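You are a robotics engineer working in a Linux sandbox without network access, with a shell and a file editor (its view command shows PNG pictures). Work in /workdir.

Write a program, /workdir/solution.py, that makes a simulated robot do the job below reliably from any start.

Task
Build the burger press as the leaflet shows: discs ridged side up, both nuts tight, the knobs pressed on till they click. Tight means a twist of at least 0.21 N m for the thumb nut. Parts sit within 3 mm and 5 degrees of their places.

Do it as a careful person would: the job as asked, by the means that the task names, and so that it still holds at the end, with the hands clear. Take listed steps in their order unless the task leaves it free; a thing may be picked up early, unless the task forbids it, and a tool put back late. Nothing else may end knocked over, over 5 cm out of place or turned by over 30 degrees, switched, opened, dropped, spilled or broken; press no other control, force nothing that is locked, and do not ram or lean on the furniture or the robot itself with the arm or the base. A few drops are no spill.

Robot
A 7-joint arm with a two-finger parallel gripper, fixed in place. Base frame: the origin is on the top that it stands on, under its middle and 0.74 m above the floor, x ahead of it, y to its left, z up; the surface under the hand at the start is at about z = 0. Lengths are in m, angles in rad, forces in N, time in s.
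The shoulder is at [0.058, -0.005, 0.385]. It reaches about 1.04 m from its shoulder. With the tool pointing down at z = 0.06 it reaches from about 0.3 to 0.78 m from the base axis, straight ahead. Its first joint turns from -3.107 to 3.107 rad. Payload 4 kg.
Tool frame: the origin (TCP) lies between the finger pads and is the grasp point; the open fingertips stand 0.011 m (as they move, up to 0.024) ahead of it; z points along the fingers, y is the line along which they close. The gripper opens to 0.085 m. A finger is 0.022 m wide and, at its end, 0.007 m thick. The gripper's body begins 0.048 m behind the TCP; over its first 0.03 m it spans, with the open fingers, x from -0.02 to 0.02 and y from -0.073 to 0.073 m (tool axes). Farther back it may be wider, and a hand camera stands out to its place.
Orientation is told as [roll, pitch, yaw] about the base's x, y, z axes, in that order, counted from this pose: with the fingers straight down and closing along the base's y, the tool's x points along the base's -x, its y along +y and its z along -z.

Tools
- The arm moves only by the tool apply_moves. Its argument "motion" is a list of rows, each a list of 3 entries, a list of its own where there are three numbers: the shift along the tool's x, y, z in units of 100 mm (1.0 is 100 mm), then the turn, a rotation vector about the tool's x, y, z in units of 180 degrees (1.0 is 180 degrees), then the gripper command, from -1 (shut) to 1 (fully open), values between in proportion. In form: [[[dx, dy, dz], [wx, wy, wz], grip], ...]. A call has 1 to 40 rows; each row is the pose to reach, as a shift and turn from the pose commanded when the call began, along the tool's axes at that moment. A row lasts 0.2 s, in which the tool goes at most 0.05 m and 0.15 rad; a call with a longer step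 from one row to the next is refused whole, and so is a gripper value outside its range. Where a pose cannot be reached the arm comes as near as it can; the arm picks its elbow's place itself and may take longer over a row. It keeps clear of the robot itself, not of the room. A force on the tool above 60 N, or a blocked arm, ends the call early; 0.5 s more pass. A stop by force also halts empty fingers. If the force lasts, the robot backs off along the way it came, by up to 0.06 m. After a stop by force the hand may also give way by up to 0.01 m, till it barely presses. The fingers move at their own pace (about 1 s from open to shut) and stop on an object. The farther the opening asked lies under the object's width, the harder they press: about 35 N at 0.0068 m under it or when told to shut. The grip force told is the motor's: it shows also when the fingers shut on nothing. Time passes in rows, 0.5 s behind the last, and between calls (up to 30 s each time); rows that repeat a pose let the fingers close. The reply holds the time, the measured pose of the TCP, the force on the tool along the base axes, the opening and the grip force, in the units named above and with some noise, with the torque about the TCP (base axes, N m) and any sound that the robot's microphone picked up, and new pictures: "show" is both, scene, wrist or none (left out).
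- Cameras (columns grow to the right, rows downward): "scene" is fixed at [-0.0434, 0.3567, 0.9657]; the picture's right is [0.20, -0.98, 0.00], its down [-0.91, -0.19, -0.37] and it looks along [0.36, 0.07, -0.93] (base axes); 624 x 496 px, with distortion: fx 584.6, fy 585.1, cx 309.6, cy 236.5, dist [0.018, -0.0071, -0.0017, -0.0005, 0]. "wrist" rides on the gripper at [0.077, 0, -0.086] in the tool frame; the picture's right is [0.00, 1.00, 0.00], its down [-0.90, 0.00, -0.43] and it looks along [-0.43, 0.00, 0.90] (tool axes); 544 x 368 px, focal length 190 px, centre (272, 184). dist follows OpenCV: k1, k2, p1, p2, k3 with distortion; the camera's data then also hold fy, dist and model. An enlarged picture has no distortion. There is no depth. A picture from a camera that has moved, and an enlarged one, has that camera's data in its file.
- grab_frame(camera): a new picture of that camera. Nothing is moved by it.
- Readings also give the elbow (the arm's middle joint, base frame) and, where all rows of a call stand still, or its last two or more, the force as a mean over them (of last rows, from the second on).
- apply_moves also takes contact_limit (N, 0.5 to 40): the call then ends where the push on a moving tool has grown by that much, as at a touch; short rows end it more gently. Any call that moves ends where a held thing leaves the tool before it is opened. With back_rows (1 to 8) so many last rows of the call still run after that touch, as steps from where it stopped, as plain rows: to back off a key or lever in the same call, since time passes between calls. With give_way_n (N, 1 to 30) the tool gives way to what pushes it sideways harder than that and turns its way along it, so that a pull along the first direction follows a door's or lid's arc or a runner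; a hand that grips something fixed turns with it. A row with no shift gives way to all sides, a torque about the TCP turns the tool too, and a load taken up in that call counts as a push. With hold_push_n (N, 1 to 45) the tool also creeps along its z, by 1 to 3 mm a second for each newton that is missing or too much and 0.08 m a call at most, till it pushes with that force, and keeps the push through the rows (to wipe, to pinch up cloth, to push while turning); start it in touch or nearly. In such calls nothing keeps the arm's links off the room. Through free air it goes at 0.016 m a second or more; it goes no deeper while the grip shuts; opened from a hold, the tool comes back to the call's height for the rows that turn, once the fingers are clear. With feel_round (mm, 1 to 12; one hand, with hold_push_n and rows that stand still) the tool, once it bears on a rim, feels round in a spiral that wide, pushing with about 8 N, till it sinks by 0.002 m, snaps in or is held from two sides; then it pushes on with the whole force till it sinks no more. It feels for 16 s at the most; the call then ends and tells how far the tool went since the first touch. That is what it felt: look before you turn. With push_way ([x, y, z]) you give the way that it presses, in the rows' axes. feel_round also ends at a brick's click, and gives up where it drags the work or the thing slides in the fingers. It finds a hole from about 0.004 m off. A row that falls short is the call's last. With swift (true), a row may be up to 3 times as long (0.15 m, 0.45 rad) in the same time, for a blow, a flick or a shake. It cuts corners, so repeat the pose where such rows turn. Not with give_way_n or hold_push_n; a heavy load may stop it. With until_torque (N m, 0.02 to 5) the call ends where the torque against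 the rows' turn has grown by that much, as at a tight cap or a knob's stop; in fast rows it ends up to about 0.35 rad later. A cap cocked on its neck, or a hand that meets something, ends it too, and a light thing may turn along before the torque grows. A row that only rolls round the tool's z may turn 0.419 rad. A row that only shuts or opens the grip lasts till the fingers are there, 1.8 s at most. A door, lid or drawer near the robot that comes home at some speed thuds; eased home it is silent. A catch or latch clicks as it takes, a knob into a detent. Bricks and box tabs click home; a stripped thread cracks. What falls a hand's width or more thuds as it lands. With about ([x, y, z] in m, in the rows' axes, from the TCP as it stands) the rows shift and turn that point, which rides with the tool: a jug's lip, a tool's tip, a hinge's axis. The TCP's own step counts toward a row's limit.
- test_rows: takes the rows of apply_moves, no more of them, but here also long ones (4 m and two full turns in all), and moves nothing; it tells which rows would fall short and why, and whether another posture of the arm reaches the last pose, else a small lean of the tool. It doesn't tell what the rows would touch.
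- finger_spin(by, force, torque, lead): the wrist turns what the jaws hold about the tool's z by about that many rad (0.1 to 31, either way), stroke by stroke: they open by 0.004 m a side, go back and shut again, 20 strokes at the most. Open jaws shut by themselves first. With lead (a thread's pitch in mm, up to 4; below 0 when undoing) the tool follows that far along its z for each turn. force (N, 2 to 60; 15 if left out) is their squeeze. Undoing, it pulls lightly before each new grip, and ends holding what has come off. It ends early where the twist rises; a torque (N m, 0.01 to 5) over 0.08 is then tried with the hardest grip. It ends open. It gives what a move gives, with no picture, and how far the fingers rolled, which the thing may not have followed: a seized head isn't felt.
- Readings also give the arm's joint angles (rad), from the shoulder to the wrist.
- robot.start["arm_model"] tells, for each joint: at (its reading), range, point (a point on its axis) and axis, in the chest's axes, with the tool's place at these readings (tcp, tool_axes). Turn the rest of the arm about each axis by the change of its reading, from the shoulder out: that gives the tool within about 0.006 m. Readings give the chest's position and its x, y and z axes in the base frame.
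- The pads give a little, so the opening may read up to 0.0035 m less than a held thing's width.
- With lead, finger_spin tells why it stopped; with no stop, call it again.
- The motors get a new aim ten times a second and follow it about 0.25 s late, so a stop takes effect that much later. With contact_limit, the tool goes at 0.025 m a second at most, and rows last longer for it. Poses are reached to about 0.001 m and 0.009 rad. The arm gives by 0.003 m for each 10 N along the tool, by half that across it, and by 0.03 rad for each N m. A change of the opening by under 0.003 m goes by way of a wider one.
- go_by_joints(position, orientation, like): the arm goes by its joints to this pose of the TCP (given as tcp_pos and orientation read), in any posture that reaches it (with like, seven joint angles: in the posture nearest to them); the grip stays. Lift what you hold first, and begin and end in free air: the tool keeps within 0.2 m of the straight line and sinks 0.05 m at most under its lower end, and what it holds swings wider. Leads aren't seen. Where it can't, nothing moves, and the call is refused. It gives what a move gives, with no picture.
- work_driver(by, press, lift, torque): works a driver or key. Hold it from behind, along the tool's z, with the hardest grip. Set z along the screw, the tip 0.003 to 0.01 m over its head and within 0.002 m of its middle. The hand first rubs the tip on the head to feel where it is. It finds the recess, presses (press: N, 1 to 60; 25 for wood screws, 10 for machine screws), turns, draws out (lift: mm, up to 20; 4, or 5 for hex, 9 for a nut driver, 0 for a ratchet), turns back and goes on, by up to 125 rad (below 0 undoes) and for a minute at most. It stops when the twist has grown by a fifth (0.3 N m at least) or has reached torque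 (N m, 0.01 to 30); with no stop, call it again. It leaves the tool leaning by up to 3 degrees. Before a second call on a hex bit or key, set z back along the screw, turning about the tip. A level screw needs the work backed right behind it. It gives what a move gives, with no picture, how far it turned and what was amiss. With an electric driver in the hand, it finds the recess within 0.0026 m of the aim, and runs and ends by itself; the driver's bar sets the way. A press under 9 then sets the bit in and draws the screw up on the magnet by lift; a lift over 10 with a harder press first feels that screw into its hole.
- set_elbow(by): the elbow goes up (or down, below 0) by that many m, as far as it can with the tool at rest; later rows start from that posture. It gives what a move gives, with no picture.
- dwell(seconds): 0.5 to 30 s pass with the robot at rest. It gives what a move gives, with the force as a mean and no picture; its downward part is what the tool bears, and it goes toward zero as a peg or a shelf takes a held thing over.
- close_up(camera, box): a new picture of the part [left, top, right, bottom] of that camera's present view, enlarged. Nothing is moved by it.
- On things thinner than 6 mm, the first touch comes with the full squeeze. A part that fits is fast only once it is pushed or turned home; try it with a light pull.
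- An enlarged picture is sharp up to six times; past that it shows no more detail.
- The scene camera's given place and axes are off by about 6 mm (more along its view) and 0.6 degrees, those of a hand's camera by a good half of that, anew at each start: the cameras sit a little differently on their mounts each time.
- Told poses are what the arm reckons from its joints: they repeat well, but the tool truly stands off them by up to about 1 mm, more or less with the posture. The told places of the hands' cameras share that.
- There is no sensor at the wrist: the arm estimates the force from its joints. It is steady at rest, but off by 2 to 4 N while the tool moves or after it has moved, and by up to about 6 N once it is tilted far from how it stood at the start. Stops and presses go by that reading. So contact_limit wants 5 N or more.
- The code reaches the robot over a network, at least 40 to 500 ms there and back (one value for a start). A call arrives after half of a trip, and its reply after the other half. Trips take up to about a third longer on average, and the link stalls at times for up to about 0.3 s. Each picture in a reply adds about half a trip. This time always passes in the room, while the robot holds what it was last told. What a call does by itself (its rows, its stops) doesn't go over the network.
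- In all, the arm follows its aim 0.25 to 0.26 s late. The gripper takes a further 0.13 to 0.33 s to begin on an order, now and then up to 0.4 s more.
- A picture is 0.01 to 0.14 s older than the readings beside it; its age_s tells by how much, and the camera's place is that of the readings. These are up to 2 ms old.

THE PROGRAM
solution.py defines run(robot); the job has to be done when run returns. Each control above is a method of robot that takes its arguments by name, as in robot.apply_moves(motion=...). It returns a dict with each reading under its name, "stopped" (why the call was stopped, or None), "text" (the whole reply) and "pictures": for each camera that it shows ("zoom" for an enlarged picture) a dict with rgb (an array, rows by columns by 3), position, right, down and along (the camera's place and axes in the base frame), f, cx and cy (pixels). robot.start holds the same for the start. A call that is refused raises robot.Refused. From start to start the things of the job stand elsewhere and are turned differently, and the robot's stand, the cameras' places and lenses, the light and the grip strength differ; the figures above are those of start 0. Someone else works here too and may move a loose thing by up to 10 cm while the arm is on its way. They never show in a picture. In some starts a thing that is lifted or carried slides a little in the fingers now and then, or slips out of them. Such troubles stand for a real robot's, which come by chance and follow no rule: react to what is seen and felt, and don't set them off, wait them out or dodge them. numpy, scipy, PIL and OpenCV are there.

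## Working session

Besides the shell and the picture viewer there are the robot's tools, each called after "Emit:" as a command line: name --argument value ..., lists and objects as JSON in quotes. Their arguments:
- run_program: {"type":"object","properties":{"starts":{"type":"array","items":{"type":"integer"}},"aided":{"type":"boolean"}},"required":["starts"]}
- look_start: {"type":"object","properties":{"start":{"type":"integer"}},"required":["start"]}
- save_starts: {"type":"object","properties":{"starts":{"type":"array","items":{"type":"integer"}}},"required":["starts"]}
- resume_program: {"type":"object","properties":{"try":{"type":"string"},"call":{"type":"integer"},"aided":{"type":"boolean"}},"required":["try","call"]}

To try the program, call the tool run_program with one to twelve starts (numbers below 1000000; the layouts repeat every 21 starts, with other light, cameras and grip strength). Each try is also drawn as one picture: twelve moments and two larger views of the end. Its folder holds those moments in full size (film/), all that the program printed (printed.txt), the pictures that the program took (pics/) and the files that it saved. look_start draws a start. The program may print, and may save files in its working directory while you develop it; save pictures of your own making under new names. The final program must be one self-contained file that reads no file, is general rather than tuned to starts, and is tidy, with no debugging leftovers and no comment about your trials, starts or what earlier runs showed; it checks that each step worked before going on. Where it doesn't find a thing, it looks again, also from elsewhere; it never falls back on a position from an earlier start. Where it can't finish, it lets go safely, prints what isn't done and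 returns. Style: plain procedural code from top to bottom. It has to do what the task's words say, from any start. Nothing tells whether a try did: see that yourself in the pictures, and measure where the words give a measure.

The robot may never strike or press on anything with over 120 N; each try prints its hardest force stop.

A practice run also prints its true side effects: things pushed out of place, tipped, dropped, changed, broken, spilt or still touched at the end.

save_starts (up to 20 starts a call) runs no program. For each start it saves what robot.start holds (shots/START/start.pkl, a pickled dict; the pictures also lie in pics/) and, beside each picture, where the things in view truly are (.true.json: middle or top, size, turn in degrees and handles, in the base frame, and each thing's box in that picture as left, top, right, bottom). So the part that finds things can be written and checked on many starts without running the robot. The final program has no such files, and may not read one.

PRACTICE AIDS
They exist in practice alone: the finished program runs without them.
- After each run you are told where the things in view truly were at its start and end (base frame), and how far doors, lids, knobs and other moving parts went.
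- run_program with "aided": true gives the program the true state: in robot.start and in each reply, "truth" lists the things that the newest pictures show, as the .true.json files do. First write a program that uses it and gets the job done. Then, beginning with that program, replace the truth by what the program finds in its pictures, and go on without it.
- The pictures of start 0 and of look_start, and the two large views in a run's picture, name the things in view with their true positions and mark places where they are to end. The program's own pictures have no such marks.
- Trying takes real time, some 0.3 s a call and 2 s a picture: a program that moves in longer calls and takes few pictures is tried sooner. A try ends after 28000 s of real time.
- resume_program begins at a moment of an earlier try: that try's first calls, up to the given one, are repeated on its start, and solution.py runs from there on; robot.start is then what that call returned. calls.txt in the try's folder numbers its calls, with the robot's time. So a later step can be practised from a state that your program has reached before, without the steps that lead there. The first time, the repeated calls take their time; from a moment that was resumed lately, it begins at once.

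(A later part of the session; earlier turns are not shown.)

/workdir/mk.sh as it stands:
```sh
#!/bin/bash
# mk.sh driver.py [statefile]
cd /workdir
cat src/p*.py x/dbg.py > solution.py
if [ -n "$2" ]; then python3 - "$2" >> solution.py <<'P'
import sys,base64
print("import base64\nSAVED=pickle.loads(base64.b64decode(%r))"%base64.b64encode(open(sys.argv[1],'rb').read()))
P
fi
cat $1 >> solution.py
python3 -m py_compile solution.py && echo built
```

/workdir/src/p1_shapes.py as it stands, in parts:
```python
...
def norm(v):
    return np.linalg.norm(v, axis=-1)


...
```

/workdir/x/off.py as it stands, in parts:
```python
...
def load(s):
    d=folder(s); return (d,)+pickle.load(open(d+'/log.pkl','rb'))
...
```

Emit:
run_program --starts '[61,62,63,64,65,66,67,68,69,70,71]'

```text
start 61: the program ran to its end; ended at 1092 s after 555 calls; force stops 0; side effects: none; picture: runs/027_start61/film.png
truly, at the start (base frame, m): press base middle [0.384, 0.175, 0.051], turned -44.0 degrees; ridged disc middle [0.656, 0.356, 0.014], turned -135.0 degrees; mould ring middle [0.6, 0.125, 0.018], turned -22.0 degrees; press punch middle [0.762, 0.351, 0.054], turned 73.0 degrees; spacer sleeve middle [0.553, 0.063, 0.024], turned -104.0 degrees; ridged disc middle [0.591, 0.291, 0.014], turned -135.0 degrees; mould ring middle [0.703, 0.233, 0.026], turned 55.0 degrees; press punch middle [0.847, 0.272, 0.054], turned 38.0 degrees; spacer sleeve middle [0.127, -0.204, 0.024], turned 70.0 degrees; press bridge middle [0.358, -0.189, 0.024], turned -135.0 degrees; thumb nut middle [0.515, -0.27, 0.009], turned -126.0 degrees; punch knob middle [0.511, -0.029, 0.015], turned -158.0 degrees; thumb nut middle [0.461, -0.075, 0.009], turned -32.0 degrees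; punch knob middle [0.435, -0.302, 0.015], turned 13.0 degrees
truly, at the end (base frame, m): press base middle [0.384, 0.175, 0.051], turned -44.0 degrees; mould ring middle [0.414, 0.146, 0.038], turned -80.0 degrees; press punch middle [0.414, 0.147, 0.082], turned -1.0 degrees; spacer sleeve middle [0.455, 0.105, 0.044], turned -156.0 degrees; mould ring middle [0.355, 0.205, 0.038], turned -14.0 degrees; press punch middle [0.354, 0.205, 0.082], turned -29.0 degrees; spacer sleeve middle [0.312, 0.245, 0.044], turned 107.0 degrees; press bridge middle [0.384, 0.175, 0.074], turned 136.0 degrees; thumb nut middle [0.312, 0.245, 0.089], turned -98.0 degrees; punch knob middle [0.414, 0.147, 0.135], turned 156.0 degrees; thumb nut middle [0.456, 0.105, 0.089], turned -128.0 degrees; punch knob middle [0.354, 0.205, 0.135], turned 2.0 degrees; press parts board middle [0.295, -0.125, 0.009], turned -135.0 degrees; mould board middle [0.687, 0.26, 0.004], turned -135.0 degrees
The burger press is built.

start 62: the program ran to its end; ended at 1149 s after 618 calls; force stops 0; side effects: none; picture: runs/027_start62/film.png
truly, at the start (base frame, m): press base middle [0.378, -0.031, 0.051], turned -45.0 degrees; ridged disc middle [0.412, 0.094, 0.006], turned 110.0 degrees; spacer sleeve middle [0.446, -0.357, 0.024], turned -167.0 degrees; ridged disc middle [0.245, 0.077, 0.014], turned -34.0 degrees; mould ring middle [0.335, 0.202, 0.026], turned 161.0 degrees; press punch middle [0.218, -0.031, 0.05], turned -128.0 degrees; spacer sleeve middle [0.504, -0.001, 0.024], turned -168.0 degrees; press bridge middle [0.772, -0.256, 0.017], turned -32.0 degrees; thumb nut middle [0.682, -0.362, 0.009], turned 39.0 degrees; punch knob middle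 [0.561, -0.234, 0.023], turned -26.0 degrees; thumb nut middle [0.609, -0.144, 0.017], turned 100.0 degrees; punch knob middle [0.715, -0.319, 0.015], turned -148.0 degrees; press parts board middle [0.62, -0.2, 0.009], turned -45.0 degrees; press leaflet middle [0.636, 0.148, 0.133], turned -44.0 degrees
truly, at the end (base frame, m): press base middle [0.378, -0.031, 0.051], turned -45.0 degrees; mould ring middle [0.408, -0.06, 0.038], turned -162.0 degrees; press punch middle [0.407, -0.06, 0.082], turned 103.0 degrees; spacer sleeve middle [0.308, 0.04, 0.044], turned -28.0 degrees; mould ring middle [0.35, -0.002, 0.038], turned 121.0 degrees; press punch middle [0.35, -0.002, 0.082], turned -119.0 degrees; spacer sleeve middle [0.449, -0.101, 0.044], turned 157.0 degrees; press bridge middle [0.378, -0.03, 0.074], turned -45.0 degrees; thumb nut middle [0.307, 0.04, 0.089], turned -111.0 degrees; punch knob middle [0.407, -0.06, 0.135], turned -49.0 degrees; thumb nut middle [0.449, -0.101, 0.089], turned 42.0 degrees; punch knob middle [0.35, -0.002, 0.135], turned -172.0 degrees; mould board middle [0.235, 0.192, 0.004], turned -45.0 degrees; press leaflet middle [0.636, 0.148, 0.133], turned -44.0 degrees; press parts board middle [0.62, -0.2, 0.009], turned -45.0 degrees
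The burger press is built.

start 63: the program ran to its end; ended at 1166 s after 573 calls; force stops 0; side effects: none; picture: runs/027_start63/film.png
truly, at the start (base frame, m): press base middle [0.252, 0.51, 0.051], turned -90.0 degrees; ridged disc middle [0.129, 0.633, 0.006], turned -141.0 degrees; mould ring middle [0.373, 0.524, 0.018], turned -67.0 degrees; press punch middle [0.381, 0.71, 0.058], turned 179.0 degrees; spacer sleeve middle [0.302, 0.093, 0.032], turned 139.0 degrees; ridged disc middle [0.138, 0.538, 0.006], turned -7.0 degrees; mould ring middle [0.397, 0.636, 0.018], turned -10.0 degrees; press punch middle [0.317, 0.818, 0.058], turned 97.0 degrees; spacer sleeve middle [0.366, 0.448, 0.024], turned 72.0 degrees; press bridge middle [0.387, 0.22, 0.024], turned -90.0 degrees; thumb nut middle [0.239, 0.343, 0.017], turned 70.0 degrees; punch knob middle [0.54, 0.252, 0.015], turned -142.0 degrees; thumb nut middle [0.342, 0.225, 0.017], turned -179.0 degrees; punch knob middle [0.25, 0.107, 0.023], turned -134.0 degrees
truly, at the end (base frame, m): press base middle [0.252, 0.51, 0.051], turned -90.0 degrees; mould ring middle [0.251, 0.552, 0.038], turned -33.0 degrees; press punch middle [0.252, 0.469, 0.082], turned 172.0 degrees; spacer sleeve middle [0.252, 0.611, 0.044], turned -115.0 degrees; mould ring middle [0.252, 0.47, 0.038], turned -10.0 degrees; press punch middle [0.251, 0.552, 0.082], turned 90.0 degrees; press bridge middle [0.252, 0.51, 0.074], turned -90.0 degrees; thumb nut middle [0.252, 0.41, 0.089], turned 80.0 degrees; punch knob middle [0.252, 0.469, 0.135], turned -176.0 degrees; thumb nut middle [0.252, 0.61, 0.089], turned -150.0 degrees; punch knob middle [0.251, 0.552, 0.135], turned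 -38.0 degrees; mould board middle [0.302, 0.77, 0.004], turned -90.0 degrees; press leaflet middle [0.56, 0.519, 0.133], turned -89.0 degrees; press parts board middle [0.297, 0.22, 0.009], turned -90.0 degrees
The burger press is built.

start 64: the program ran to its end; ended at 1174 s after 546 calls; force stops 0; side effects: none; picture: runs/027_start64/film.png
truly, at the start (base frame, m): press base middle [0.449, -0.036, 0.051], turned -124.0 degrees; ridged disc middle [0.441, 0.136, 0.006], turned 15.0 degrees; mould ring middle [0.286, 0.015, 0.023], turned 175.0 degrees; press punch middle [0.24, 0.302, 0.054], turned 43.0 degrees; spacer sleeve middle [0.496, -0.347, 0.024], turned -99.0 degrees; ridged disc middle [0.222, -0.068, 0.006], turned 3.0 degrees; mould ring middle [0.303, 0.124, 0.026], turned -45.0 degrees; press punch middle [0.301, 0.244, 0.058], turned -163.0 degrees; spacer sleeve middle [0.337, -0.151, 0.024], turned -176.0 degrees; press bridge middle [0.701, -0.132, 0.021], turned -131.0 degrees; thumb nut middle [0.701, -0.313, 0.017], turned 38.0 degrees; punch knob middle [0.646, -0.385, 0.023], turned 92.0 degrees; thumb nut middle [0.748, -0.335, 0.017], turned -163.0 degrees; punch knob middle [0.419, -0.248, 0.015], turned 24.0 degrees; press parts board middle [0.671, -0.25, 0.009], turned -42.0 degrees
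truly, at the end (base frame, m): press base middle [0.448, -0.036, 0.051], turned -124.0 degrees; mould ring middle [0.472, -0.003, 0.038], turned -98.0 degrees; press punch middle [0.472, -0.002, 0.082], turned -37.0 degrees; mould ring middle [0.426, -0.071, 0.038], turned -9.0 degrees; press punch middle [0.426, -0.07, 0.082], turned -148.0 degrees; press bridge middle [0.448, -0.036, 0.074], turned -124.0 degrees; thumb nut middle [0.393, -0.119, 0.089], turned 106.0 degrees; punch knob middle [0.472, -0.002, 0.135], turned -179.0 degrees; thumb nut middle [0.504, 0.047, 0.089], turned -93.0 degrees; punch knob middle [0.426, -0.07, 0.135], turned 116.0 degrees; press leaflet middle [0.634, 0.167, 0.133], turned -45.0 degrees; mould board middle [0.27, 0.157, 0.004], turned -45.0 degrees; press parts board middle [0.672, -0.25, 0.009], turned -42.0 degrees
The burger press is built.

start 65: the program ran to its end; ended at 1148 s after 609 calls; force stops 0; side effects: none; picture: runs/027_start65/film.png
truly, at the start (base frame, m): press base middle [0.39, -0.033, 0.051], turned -50.0 degrees; ridged disc middle [0.468, 0.084, 0.006], turned 126.0 degrees; mould ring middle [0.272, 0.15, 0.026], turned 156.0 degrees; press punch middle [0.238, 0.302, 0.058], turned -65.0 degrees; spacer sleeve middle [0.723, -0.012, 0.024], turned 102.0 degrees; ridged disc middle [0.241, -0.051, 0.006], turned -40.0 degrees; mould ring middle [0.326, -0.163, 0.018], turned 133.0 degrees; press punch middle [0.331, 0.223, 0.058], turned -45.0 degrees; spacer sleeve middle [0.585, -0.138, 0.032], turned -144.0 degrees; press bridge middle [0.724, -0.119, 0.014], turned -130.0 degrees; thumb nut middle [0.566, -0.015, 0.009], turned -148.0 degrees; punch knob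 middle [0.735, -0.047, 0.015], turned 43.0 degrees; thumb nut middle [0.753, -0.281, 0.014], turned -134.0 degrees; punch knob middle [0.505, -0.421, 0.015], turned -94.0 degrees; press parts board middle [0.62, -0.2, 0.009], turned -45.0 degrees
truly, at the end (base frame, m): press base middle [0.39, -0.033, 0.051], turned -50.0 degrees; mould ring middle [0.417, -0.065, 0.038], turned 36.0 degrees; press punch middle [0.417, -0.065, 0.082], turned -167.0 degrees; mould ring middle [0.364, -0.001, 0.038], turned 113.0 degrees; press punch middle [0.364, -0.001, 0.082], turned -128.0 degrees; spacer sleeve middle [0.454, -0.11, 0.044], turned 179.0 degrees; press bridge middle [0.39, -0.033, 0.074], turned 130.0 degrees; thumb nut middle [0.454, -0.11, 0.089], turned 138.0 degrees; punch knob middle [0.364, -0.001, 0.135], turned 165.0 degrees; thumb nut middle [0.326, 0.043, 0.089], turned 71.0 degrees; punch knob middle [0.417, -0.065, 0.135], turned -106.0 degrees; press leaflet middle [0.585, 0.203, 0.133], turned -45.0 degrees; mould board middle [0.235, 0.192, 0.004], turned -45.0 degrees; press parts board middle [0.62, -0.2, 0.009], turned -45.0 degrees
The burger press is built.

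start 66: the program ran to its end; ended at 993 s after 552 calls; force stops 0; side effects: none; picture: runs/027_start66/film.png
truly, at the start (base frame, m): press base middle [0.284, 0.22, 0.051], turned -94.0 degrees; ridged disc middle [0.215, 0.538, 0.014], turned -98.0 degrees; mould ring middle [0.304, 0.526, 0.026], turned -98.0 degrees; press punch middle [0.423, 0.501, 0.058], turned 113.0 degrees; spacer sleeve middle [0.402, 0.273, 0.024], turned -107.0 degrees; ridged disc middle [0.135, 0.269, 0.006], turned 94.0 degrees; mould ring middle [0.177, 0.345, 0.018], turned -175.0 degrees; press punch middle [0.387, 0.341, 0.053], turned -90.0 degrees; spacer sleeve middle [0.164, 0.117, 0.024], turned -71.0 degrees; press bridge middle [0.389, -0.182, 0.021], turned -102.0 degrees; thumb nut middle [0.205, -0.268, 0.009], turned 54.0 degrees; thumb nut middle [0.179, -0.232, 0.014], turned -167.0 degrees; punch knob middle [0.405, 0.193, 0.015], turned -85.0 degrees; press leaflet middle [0.557, 0.23, 0.133], turned -90.0 degrees; pump stand middle [0.572, 0.525, 0.05], turned -90.0 degrees; mould board middle [0.298, 0.48, 0.004], turned -98.0 degrees
truly, at the end (base frame, m): press base middle [0.284, 0.22, 0.051], turned -94.0 degrees; mould ring middle [0.282, 0.18, 0.038], turned -77.0 degrees; press punch middle [0.287, 0.261, 0.082], turned 169.0 degrees; mould ring middle [0.287, 0.261, 0.038], turned -156.0 degrees; press punch middle [0.282, 0.179, 0.082], turned -85.0 degrees; press bridge middle [0.284, 0.22, 0.074], turned 86.0 degrees; thumb nut middle [0.277, 0.12, 0.089], turned 177.0 degrees; punch knob middle [0.287, 0.261, 0.135], turned 130.0 degrees; thumb nut middle [0.29, 0.32, 0.089], turned 79.0 degrees; punch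 knob middle [0.282, 0.179, 0.135], turned -21.0 degrees; press leaflet middle [0.557, 0.23, 0.133], turned -90.0 degrees; mould board middle [0.298, 0.48, 0.004], turned -98.0 degrees
The burger press is built.

start 67: the program ran to its end; ended at 1329 s after 767 calls; force stops 0; side effects: none; picture: runs/027_start67/film.png
truly, at the start (base frame, m): press base middle [0.34, 0.252, 0.051], turned 0.0 degrees; mould ring middle [0.232, 0.366, 0.018], turned 7.0 degrees; press punch middle [0.316, 0.38, 0.05], turned -1.0 degrees; spacer sleeve middle [0.495, 0.324, 0.032], turned -38.0 degrees; ridged disc middle [0.125, 0.287, 0.014], turned -25.0 degrees; mould ring middle [0.137, 0.405, 0.026], turned 128.0 degrees; press punch middle [0.045, 0.321, 0.058], turned -95.0 degrees; spacer sleeve middle [0.452, 0.138, 0.024], turned -91.0 degrees; press bridge middle [0.673, 0.345, 0.02], turned 173.0 degrees; thumb nut middle [0.79, 0.14, 0.009], turned 3.0 degrees; punch knob middle [0.651, 0.172, 0.023], turned 81.0 degrees; thumb nut middle [0.589, 0.518, 0.009], turned 130.0 degrees; punch knob middle [0.39, 0.415, 0.015], turned -1.0 degrees; press parts board middle [0.611, 0.299, 0.009], turned -1.0 degrees
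truly, at the end (base frame, m): press base middle [0.34, 0.252, 0.051], turned 0.0 degrees; mould ring middle [0.299, 0.252, 0.038], turned -63.0 degrees; press punch middle [0.299, 0.252, 0.082], turned -65.0 degrees; mould ring middle [0.381, 0.251, 0.038], turned 45.0 degrees; press punch middle [0.381, 0.251, 0.082], turned 128.0 degrees; spacer sleeve middle [0.24, 0.252, 0.044], turned -106.0 degrees; press bridge middle [0.34, 0.252, 0.074], turned 180.0 degrees; thumb nut middle [0.24, 0.252, 0.089], turned -47.0 degrees; punch knob middle [0.381, 0.251, 0.135], turned -147.0 degrees; thumb nut middle [0.44, 0.252, 0.089], turned 104.0 degrees; punch knob middle [0.299, 0.252, 0.135], turned -37.0 degrees; press leaflet middle [0.32, 0.557, 0.133], turned 0.0 degrees; press parts board middle [0.611, 0.3, 0.009], turned -1.0 degrees; mould board middle [0.08, 0.302, 0.004], turned 0.0 degrees
The burger press is built.

start 68: the program ran to its end; ended at 1048 s after 514 calls; force stops 0; side effects: none; picture: runs/027_start68/film.png
truly, at the start (base frame, m): press base middle [0.386, 0.274, 0.051], turned 88.0 degrees; ridged disc middle [0.284, 0.384, 0.006], turned -90.0 degrees; mould ring middle [0.163, 0.406, 0.026], turned -109.0 degrees; press punch middle [0.045, 0.414, 0.058], turned 178.0 degrees; spacer sleeve middle [0.56, 0.278, 0.032], turned 13.0 degrees; ridged disc middle [0.041, 0.292, 0.014], turned 111.0 degrees; mould ring middle [0.243, 0.198, 0.018], turned 102.0 degrees; press punch middle [0.241, 0.294, 0.05], turned 82.0 degrees; spacer sleeve middle [0.369, 0.43, 0.024], turned 17.0 degrees; press bridge middle [0.613, 0.263, 0.014], turned 86.0 degrees; thumb nut middle [0.77, 0.149, 0.014], turned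 31.0 degrees; punch knob middle [0.477, 0.286, 0.015], turned -34.0 degrees; thumb nut middle [0.399, 0.079, 0.009], turned 27.0 degrees; punch knob middle [0.478, 0.399, 0.015], turned 151.0 degrees; press parts board middle [0.63, 0.297, 0.009], turned 0.0 degrees
truly, at the end (base frame, m): press base middle [0.386, 0.274, 0.051], turned 88.0 degrees; mould ring middle [0.388, 0.316, 0.038], turned -100.0 degrees; press punch middle [0.385, 0.232, 0.082], turned 174.0 degrees; spacer sleeve middle [0.383, 0.174, 0.044], turned 66.0 degrees; mould ring middle [0.385, 0.233, 0.038], turned 144.0 degrees; press punch middle [0.387, 0.315, 0.082], turned 115.0 degrees; spacer sleeve middle [0.389, 0.374, 0.044], turned 40.0 degrees; press bridge middle [0.386, 0.274, 0.074], turned 88.0 degrees; thumb nut middle [0.389, 0.374, 0.089], turned 73.0 degrees; punch knob middle [0.385, 0.232, 0.135], turned 28.0 degrees; thumb nut middle [0.383, 0.174, 0.089], turned 73.0 degrees; punch knob middle [0.387, 0.315, 0.135], turned -128.0 degrees; press leaflet middle [0.327, 0.561, 0.133], turned 0.0 degrees; press parts board middle [0.63, 0.297, 0.009], turned 0.0 degrees; mould board middle [0.091, 0.298, 0.004], turned 0.0 degrees
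The burger press is built.

start 69: the program ran to its end; ended at 1034 s after 570 calls; force stops 0; side effects: none; picture: runs/027_start69/film.png
truly, at the start (base frame, m): press base middle [0.326, 0.129, 0.051], turned 90.0 degrees; ridged disc middle [0.212, 0.142, 0.006], turned -68.0 degrees; mould ring middle [-0.014, 0.295, 0.026], turned 141.0 degrees; press punch middle [0.005, 0.404, 0.058], turned -167.0 degrees; spacer sleeve middle [0.543, 0.255, 0.032], turned -177.0 degrees; ridged disc middle [0.438, 0.064, 0.006], turned 178.0 degrees; mould ring middle [0.096, 0.295, 0.026], turned 145.0 degrees; press punch middle [0.22, 0.377, 0.05], turned 139.0 degrees; spacer sleeve middle [0.494, 0.048, 0.024], turned 176.0 degrees; press bridge middle [0.543, 0.401, 0.022], turned -178.0 degrees; thumb nut middle [0.715, 0.039, 0.009], turned 98.0 degrees; punch knob middle [0.626, 0.302, 0.023], turned 39.0 degrees; thumb nut middle [0.731, 0.404, 0.017], turned 139.0 degrees; punch knob middle [0.82, 0.238, 0.015], turned -116.0 degrees; press leaflet middle [0.35, 0.554, 0.133], turned 2.0 degrees; pump stand middle [0.025, 0.572, 0.05], turned 0.0 degrees
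truly, at the end (base frame, m): press base middle [0.326, 0.129, 0.051], turned 90.0 degrees; mould ring middle [0.325, 0.17, 0.038], turned 136.0 degrees; press punch middle [0.325, 0.17, 0.082], turned -166.0 degrees; mould ring middle [0.325, 0.087, 0.038], turned 148.0 degrees; press punch middle [0.325, 0.088, 0.082], turned 169.0 degrees; press bridge middle [0.326, 0.129, 0.074], turned -90.0 degrees; thumb nut middle [0.326, 0.029, 0.089], turned 158.0 degrees; punch knob middle [0.325, 0.17, 0.135], turned 95.0 degrees; thumb nut middle [0.326, 0.229, 0.089], turned -169.0 degrees; punch knob middle [0.325, 0.088, 0.135], turned 172.0 degrees; mould board middle [0.075, 0.296, 0.004], turned 0.0 degrees; press leaflet middle [0.35, 0.554, 0.133], turned 2.0 degrees; press parts board middle [0.63, 0.297, 0.009], turned 0.0 degrees
The burger press is built.

start 70: the program ran to its end; ended at 945 s after 568 calls; force stops 0; side effects: none; picture: runs/027_start70/film.png
truly, at the start (base frame, m): press base middle [0.4, -0.039, 0.051], turned -48.0 degrees; ridged disc middle [0.401, 0.153, 0.006], turned 135.0 degrees; mould ring middle [0.193, -0.007, 0.018], turned 27.0 degrees; press punch middle [0.221, 0.285, 0.058], turned 149.0 degrees; spacer sleeve middle [0.699, -0.221, 0.032], turned 174.0 degrees; ridged disc middle [0.284, -0.111, 0.006], turned -120.0 degrees; mould ring middle [0.452, 0.064, 0.018], turned 54.0 degrees; press punch middle [0.331, 0.223, 0.058], turned -45.0 degrees; spacer sleeve middle [0.505, -0.011, 0.024], turned -102.0 degrees; press bridge middle [0.765, -0.183, 0.022], turned 133.0 degrees; thumb nut middle [0.509, -0.156, 0.017], turned -171.0 degrees; punch knob middle [0.635, -0.201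, 0.023], turned 30.0 degrees; thumb nut middle [0.767, -0.349, 0.009], turned -163.0 degrees; punch knob middle [0.496, -0.43, 0.015], turned 154.0 degrees; press leaflet middle [0.593, 0.194, 0.133], turned -46.0 degrees; pump stand middle [0.387, 0.422, 0.05], turned -45.0 degrees
truly, at the end (base frame, m): press base middle [0.4, -0.039, 0.051], turned -48.0 degrees; mould ring middle [0.372, -0.007, 0.038], turned 22.0 degrees; press punch middle [0.373, -0.007, 0.082], turned 39.0 degrees; spacer sleeve middle [0.333, 0.035, 0.044], turned 139.0 degrees; mould ring middle [0.427, -0.07, 0.038], turned -7.0 degrees; press punch middle [0.427, -0.07, 0.082], turned -133.0 degrees; spacer sleeve middle [0.466, -0.113, 0.044], turned -145.0 degrees; press bridge middle [0.4, -0.038, 0.074], turned 132.0 degrees; thumb nut middle [0.466, -0.114, 0.089], turned 149.0 degrees; punch knob middle [0.373, -0.007, 0.135], turned 1.0 degrees; thumb nut middle [0.333, 0.035, 0.089], turned 162.0 degrees; punch knob middle [0.427, -0.07, 0.135], turned 148.0 degrees; press leaflet middle [0.593, 0.194, 0.133], turned -46.0 degrees; mould board middle [0.235, 0.192, 0.004], turned -45.0 degrees; press parts board middle [0.62, -0.2, 0.009], turned -45.0 degrees
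The burger press is built.

start 71: the program ran to its end; ended at 1023 s after 632 calls; force stops 0; side effects: none; picture: runs/027_start71/film.png
truly, at the start (base frame, m): press base middle [0.539, 0.182, 0.051], turned -135.0 degrees; ridged disc middle [0.727, 0.427, 0.014], turned -135.0 degrees; mould ring middle [0.908, 0.334, 0.024], turned 36.0 degrees; press punch middle [0.648, 0.324, 0.058], turned -22.0 degrees; spacer sleeve middle [0.395, -0.103, 0.032], turned 66.0 degrees; ridged disc middle [0.507, 0.299, 0.006], turned 159.0 degrees; mould ring middle [0.403, 0.242, 0.018], turned 124.0 degrees; press punch middle [0.742, 0.218, 0.058], turned 51.0 degrees; spacer sleeve middle [0.351, 0.061, 0.032], turned 162.0 degrees; press bridge middle [0.268, -0.171, 0.011], turned -47.0 degrees; thumb nut middle [0.464, 0.025, 0.017], turned -50.0 degrees; punch knob middle [0.272, 0.029, 0.023], turned 158.0 degrees; thumb nut middle [0.444, -0.161, 0.017], turned 29.0 degrees; punch knob middle [0.323, -0.024, 0.023], turned 121.0 degrees; press leaflet middle [0.768, -0.019, 0.133], turned -135.0 degrees; press parts board middle [0.366, -0.057, 0.009], turned -128.0 degrees
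truly, at the end (base frame, m): press base middle [0.539, 0.182, 0.051], turned -135.0 degrees; mould ring middle [0.569, 0.212, 0.038], turned 52.0 degrees; press punch middle [0.511, 0.153, 0.082], turned -10.0 degrees; spacer sleeve middle [0.61, 0.253, 0.044], turned 122.0 degrees; mould ring middle [0.511, 0.154, 0.038], turned 139.0 degrees; press punch middle [0.569, 0.212, 0.082], turned 44.0 degrees; spacer sleeve middle [0.468, 0.112, 0.044], turned -171.0 degrees; press bridge middle [0.539, 0.183, 0.074], turned 45.0 degrees; thumb nut middle [0.61, 0.253, 0.089], turned -56.0 degrees; punch knob middle [0.511, 0.153, 0.135], turned 157.0 degrees; thumb nut middle [0.468, 0.112, 0.089], turned 65.0 degrees; punch knob middle [0.569, 0.212, 0.135], turned 174.0 degrees; press leaflet middle [0.768, -0.019, 0.133], turned -135.0 degrees; mould board middle [0.758, 0.331, 0.004], turned -135.0 degrees; press parts board middle [0.366, -0.057, 0.009], turned -128.0 degrees
The burger press is built.
```

```bash
cd /workdir; cp solution.py good027.py; ls runs/027_start61 runs/027_start61/film; ls runs/027_start61/pics | wc -l; head -20 runs/027_start61/calls.txt; cat runs/027_start61/printed.txt
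```

```text
runs/027_start61:
calls.txt
film
film.png
pics
printed.txt
solution.py

runs/027_start61/film:
00_0s.png
01_35s.png
02_78s.png
03_117s.png
04_168s.png
05_210s.png
06_294s.png
07_370s.png
08_512s.png
09_806s.png
10_948s.png
11_1092s.png
390
1 0.2 s test_rows
2 1.6 s apply_moves
3 1.9 s test_rows
4 6.3 s apply_moves
5 6.6 s close_up
6 7.1 s close_up
7 7.5 s close_up
8 8.0 s close_up
9 8.4 s close_up
10 8.9 s close_up
11 9.4 s test_rows
12 11.4 s apply_moves
13 11.7 s close_up
14 12.2 s close_up
15 12.7 s close_up
16 13.1 s close_up
17 13.6 s close_up
18 14.1 s close_up
19 14.6 s test_rows
20 16.6 s apply_moves
The burger press is built.
```

View /workdir/runs/027_start67/film.png

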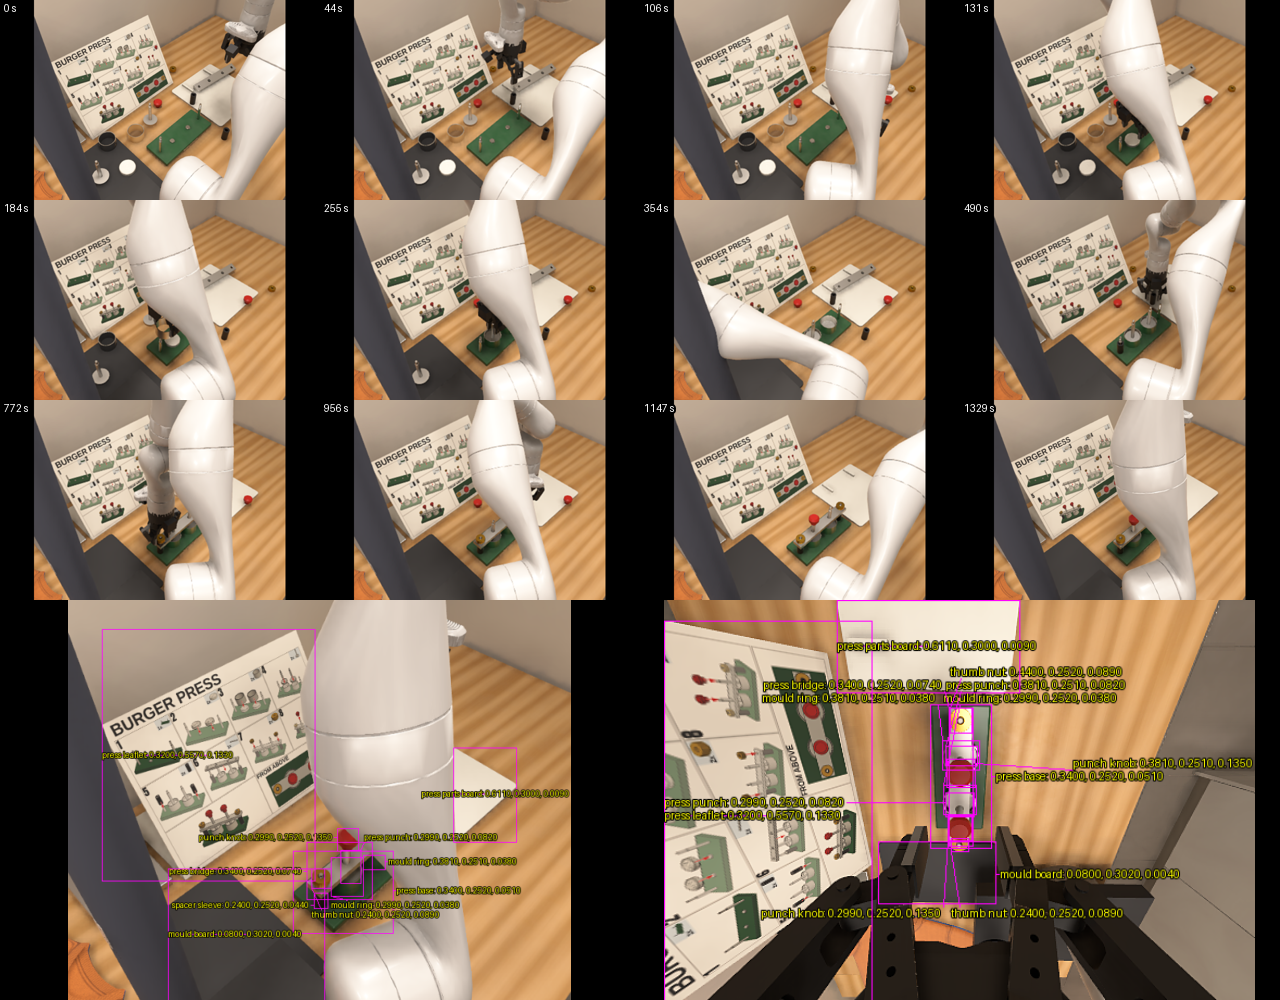

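```bash
cd /workdir && ls runs/027_start61/pics | sed -n 1,8p; cat runs/027_start61/pics/$(ls runs/027_start61/pics | grep json | sed -n 40p)
```

```text
000_scene.json
000_scene.png
000_wrist.json
000_wrist.png
006_zoom.json
006_zoom.png
007_zoom.json
007_zoom.png
{"position": [0.6538, 0.4665, 0.2156], "right": [0.5111, -0.8595, 0.0018], "down": [-0.776, -0.4605, 0.4312], "along": [-0.3698, -0.2218, -0.9023], "f": 707.0, "cx": -66.3, "cy": 316.0, "age_s": 0.11}
```

```bash
cd /workdir && cat > x/proof.py <<'E'
# proof.py out.jpg run:x,y,deg ... : crops of the discs before the rings go on, and of the nuts at the end
import sys,glob,json,numpy as np,cv2
rows=[]
for a in sys.argv[2:]:
    run,b=a.split(':'); x,y,d=map(float,b.split(',')); u=np.array([np.cos(np.radians(d)),np.sin(np.radians(d)),0])
    cams=[(f,json.load(open(f))) for f in sorted(glob.glob(f'runs/{run}/pics/*_zoom.json'),key=lambda s:int(s.split('/')[-1].split('_')[0]))]
    row=[]
    for off,z,r,kind in [(-.041,.026,.0265,'d'),(.041,.026,.0265,'d'),(-.1,.089,.0145,'n'),(.1,.089,.0145,'n')]:
        p=np.array([x,y,z])+off*u; c=[]
        for f,j in cams:
            v=p-j['position']; q=np.array([v@j['right'],v@j['down'],v@j['along']])
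            px=j['f']*q[:2]/q[2]+[j['cx'],j['cy']]; s=j['f']/q[2]
            if q[2]>0 and np.linalg.norm(px-[272,184])/s<(.0045 if kind=='d' else .005): c.append((f,px,s))
        if not c: row.append(np.zeros((160,160,3),np.uint8)); continue
        f,px,s=c[-1]
        if kind=='d':
            n=lambda f:int(f.split('/')[-1].split('_')[0])
            f,px,s=[k for k in c if n(k[0])<n(c[0][0])+25][-1]
        im=cv2.imread(f[:-4]+'png'); k=80/((r+.009)*s)
        t=cv2.warpAffine(im,np.array([[k,0,80-k*px[0]],[0,k,80-k*px[1]]]),(160,160),flags=cv2.INTER_AREA)
        cv2.putText(t,run.split('start')[1]+':'+f.split('/')[-1][:-10],(2,12),0,.4,(0,255,255),1); row.append(t)
    rows.append(np.hstack(row))
if len(rows)%2: rows.append(rows[0]*0)
cv2.imwrite(sys.argv[1],np.vstack([np.hstack(rows[i:i+2]) for i in range(0,len(rows),2)]))
E
python3 x/proof.py v/p027.jpg 027_start61:.384,.175,-44 027_start62:.378,-.031,-45 027_start63:.252,.51,-90 027_start64:.448,-.036,-124 027_start65:.39,-.033,-50 027_start66:.284,.22,-94 027_start67:.34,.252,0 027_start68:.386,.274,88 027_start69:.326,.129,90 027_start70:.4,-.039,-48 027_start71:.539,.182,-135
```

```text
(no output)
```

View /workdir/v/p027.jpg

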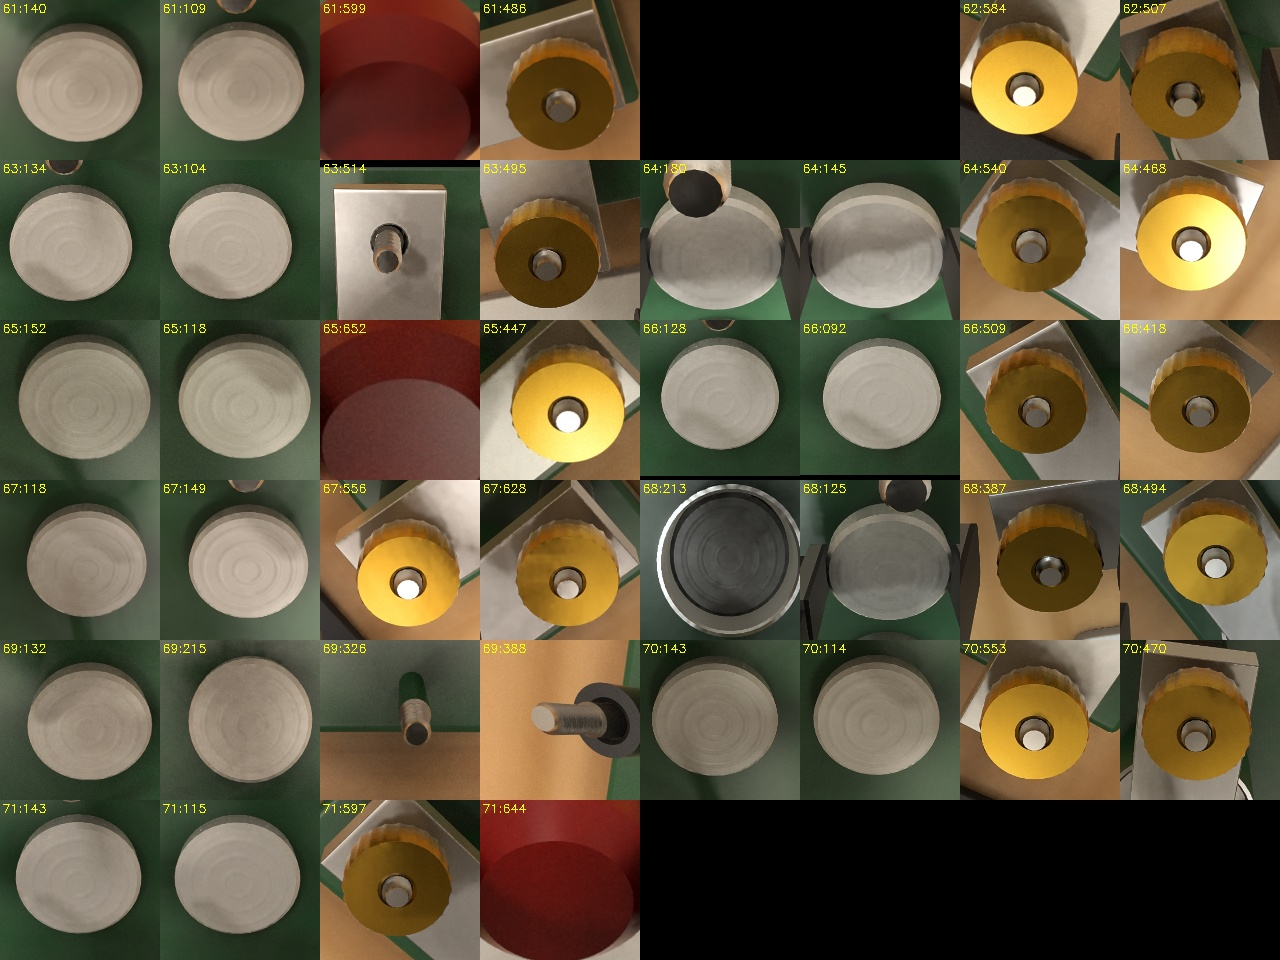

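```bash
cd /workdir && python3 - <<'E'
s=open('x/proof.py').read()
s=s.replace("(.0045 if kind=='d' else .005): c.append((f,px,s))","""(.009 if kind=='d' else .011):
                if kind=='n':
                    im=cv2.imread(f[:-4]+'png')[130:240,220:330].astype(float)+4
                    if ((im[...,1]/im[...,0]>1.9)&(im[...,2]/im[...,1]<1.7)).mean()<.2 or ((im[...,2]/im[...,1]>1.9).mean()>.2): continue
                c.append((f,px,s))""")
open('x/proof.py','w').write(s)
E
python3 x/proof.py v/p027b.jpg 027_start61:.384,.175,-44 027_start62:.378,-.031,-45 027_start63:.252,.51,-90 027_start65:.39,-.033,-50 027_start69:.326,.129,90 027_start71:.539,.182,-135
```

```text
(no output)
```

View /workdir/v/p027b.jpg

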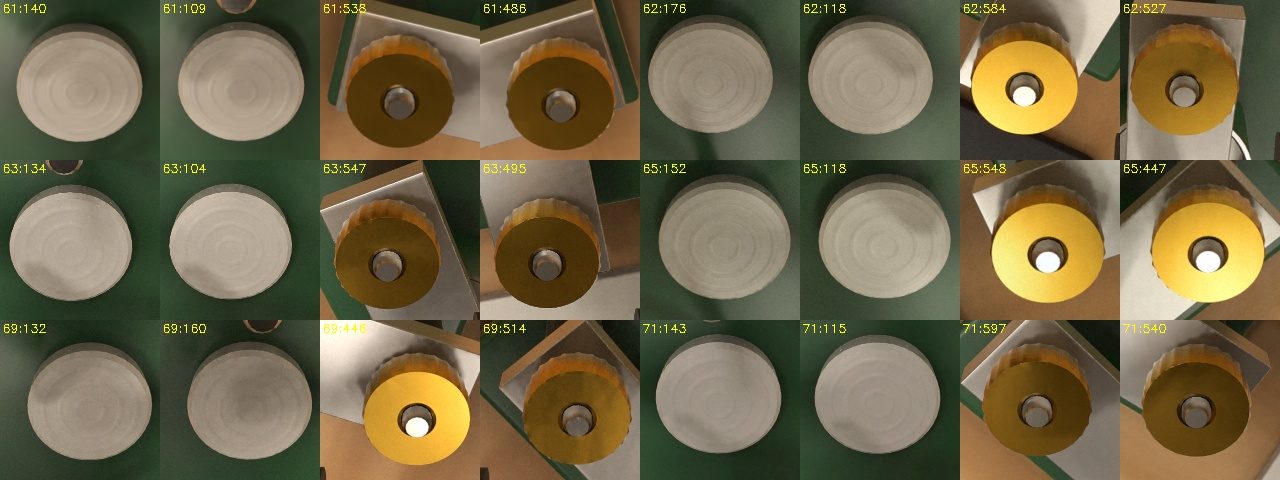

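```bash
cd /workdir && cat x/ev.sh; ./mk.sh x/none.py
```

```text
#!/bin/bash
# notable events of logs
for f in "$@"; do echo "== $f"; grep -n "^# \(pick_up\|inspect\|line_up\|sits_on\|work_in\|screw_on\|press_on\|look_in_hand\|sight_seat\|go_over\|lift_clear\|put_down\|survey\) .*-> \(False\|None\)\|^# \(DROP\|search\|unwind\|make_room\|find_base\|spot_again\)\|left the\|leaves\|heard: [^s]\|feel_round\|REFUSED" $f/log.txt | sed -E 's/ z\[[^]]*\]//g; s/ cpu [0-9.]*//; s/ o=[^ ]*//; s/ T=[^ ]*//; s/ q=[^ ]*//' | cut -c1-${W:-150}; done
built
```

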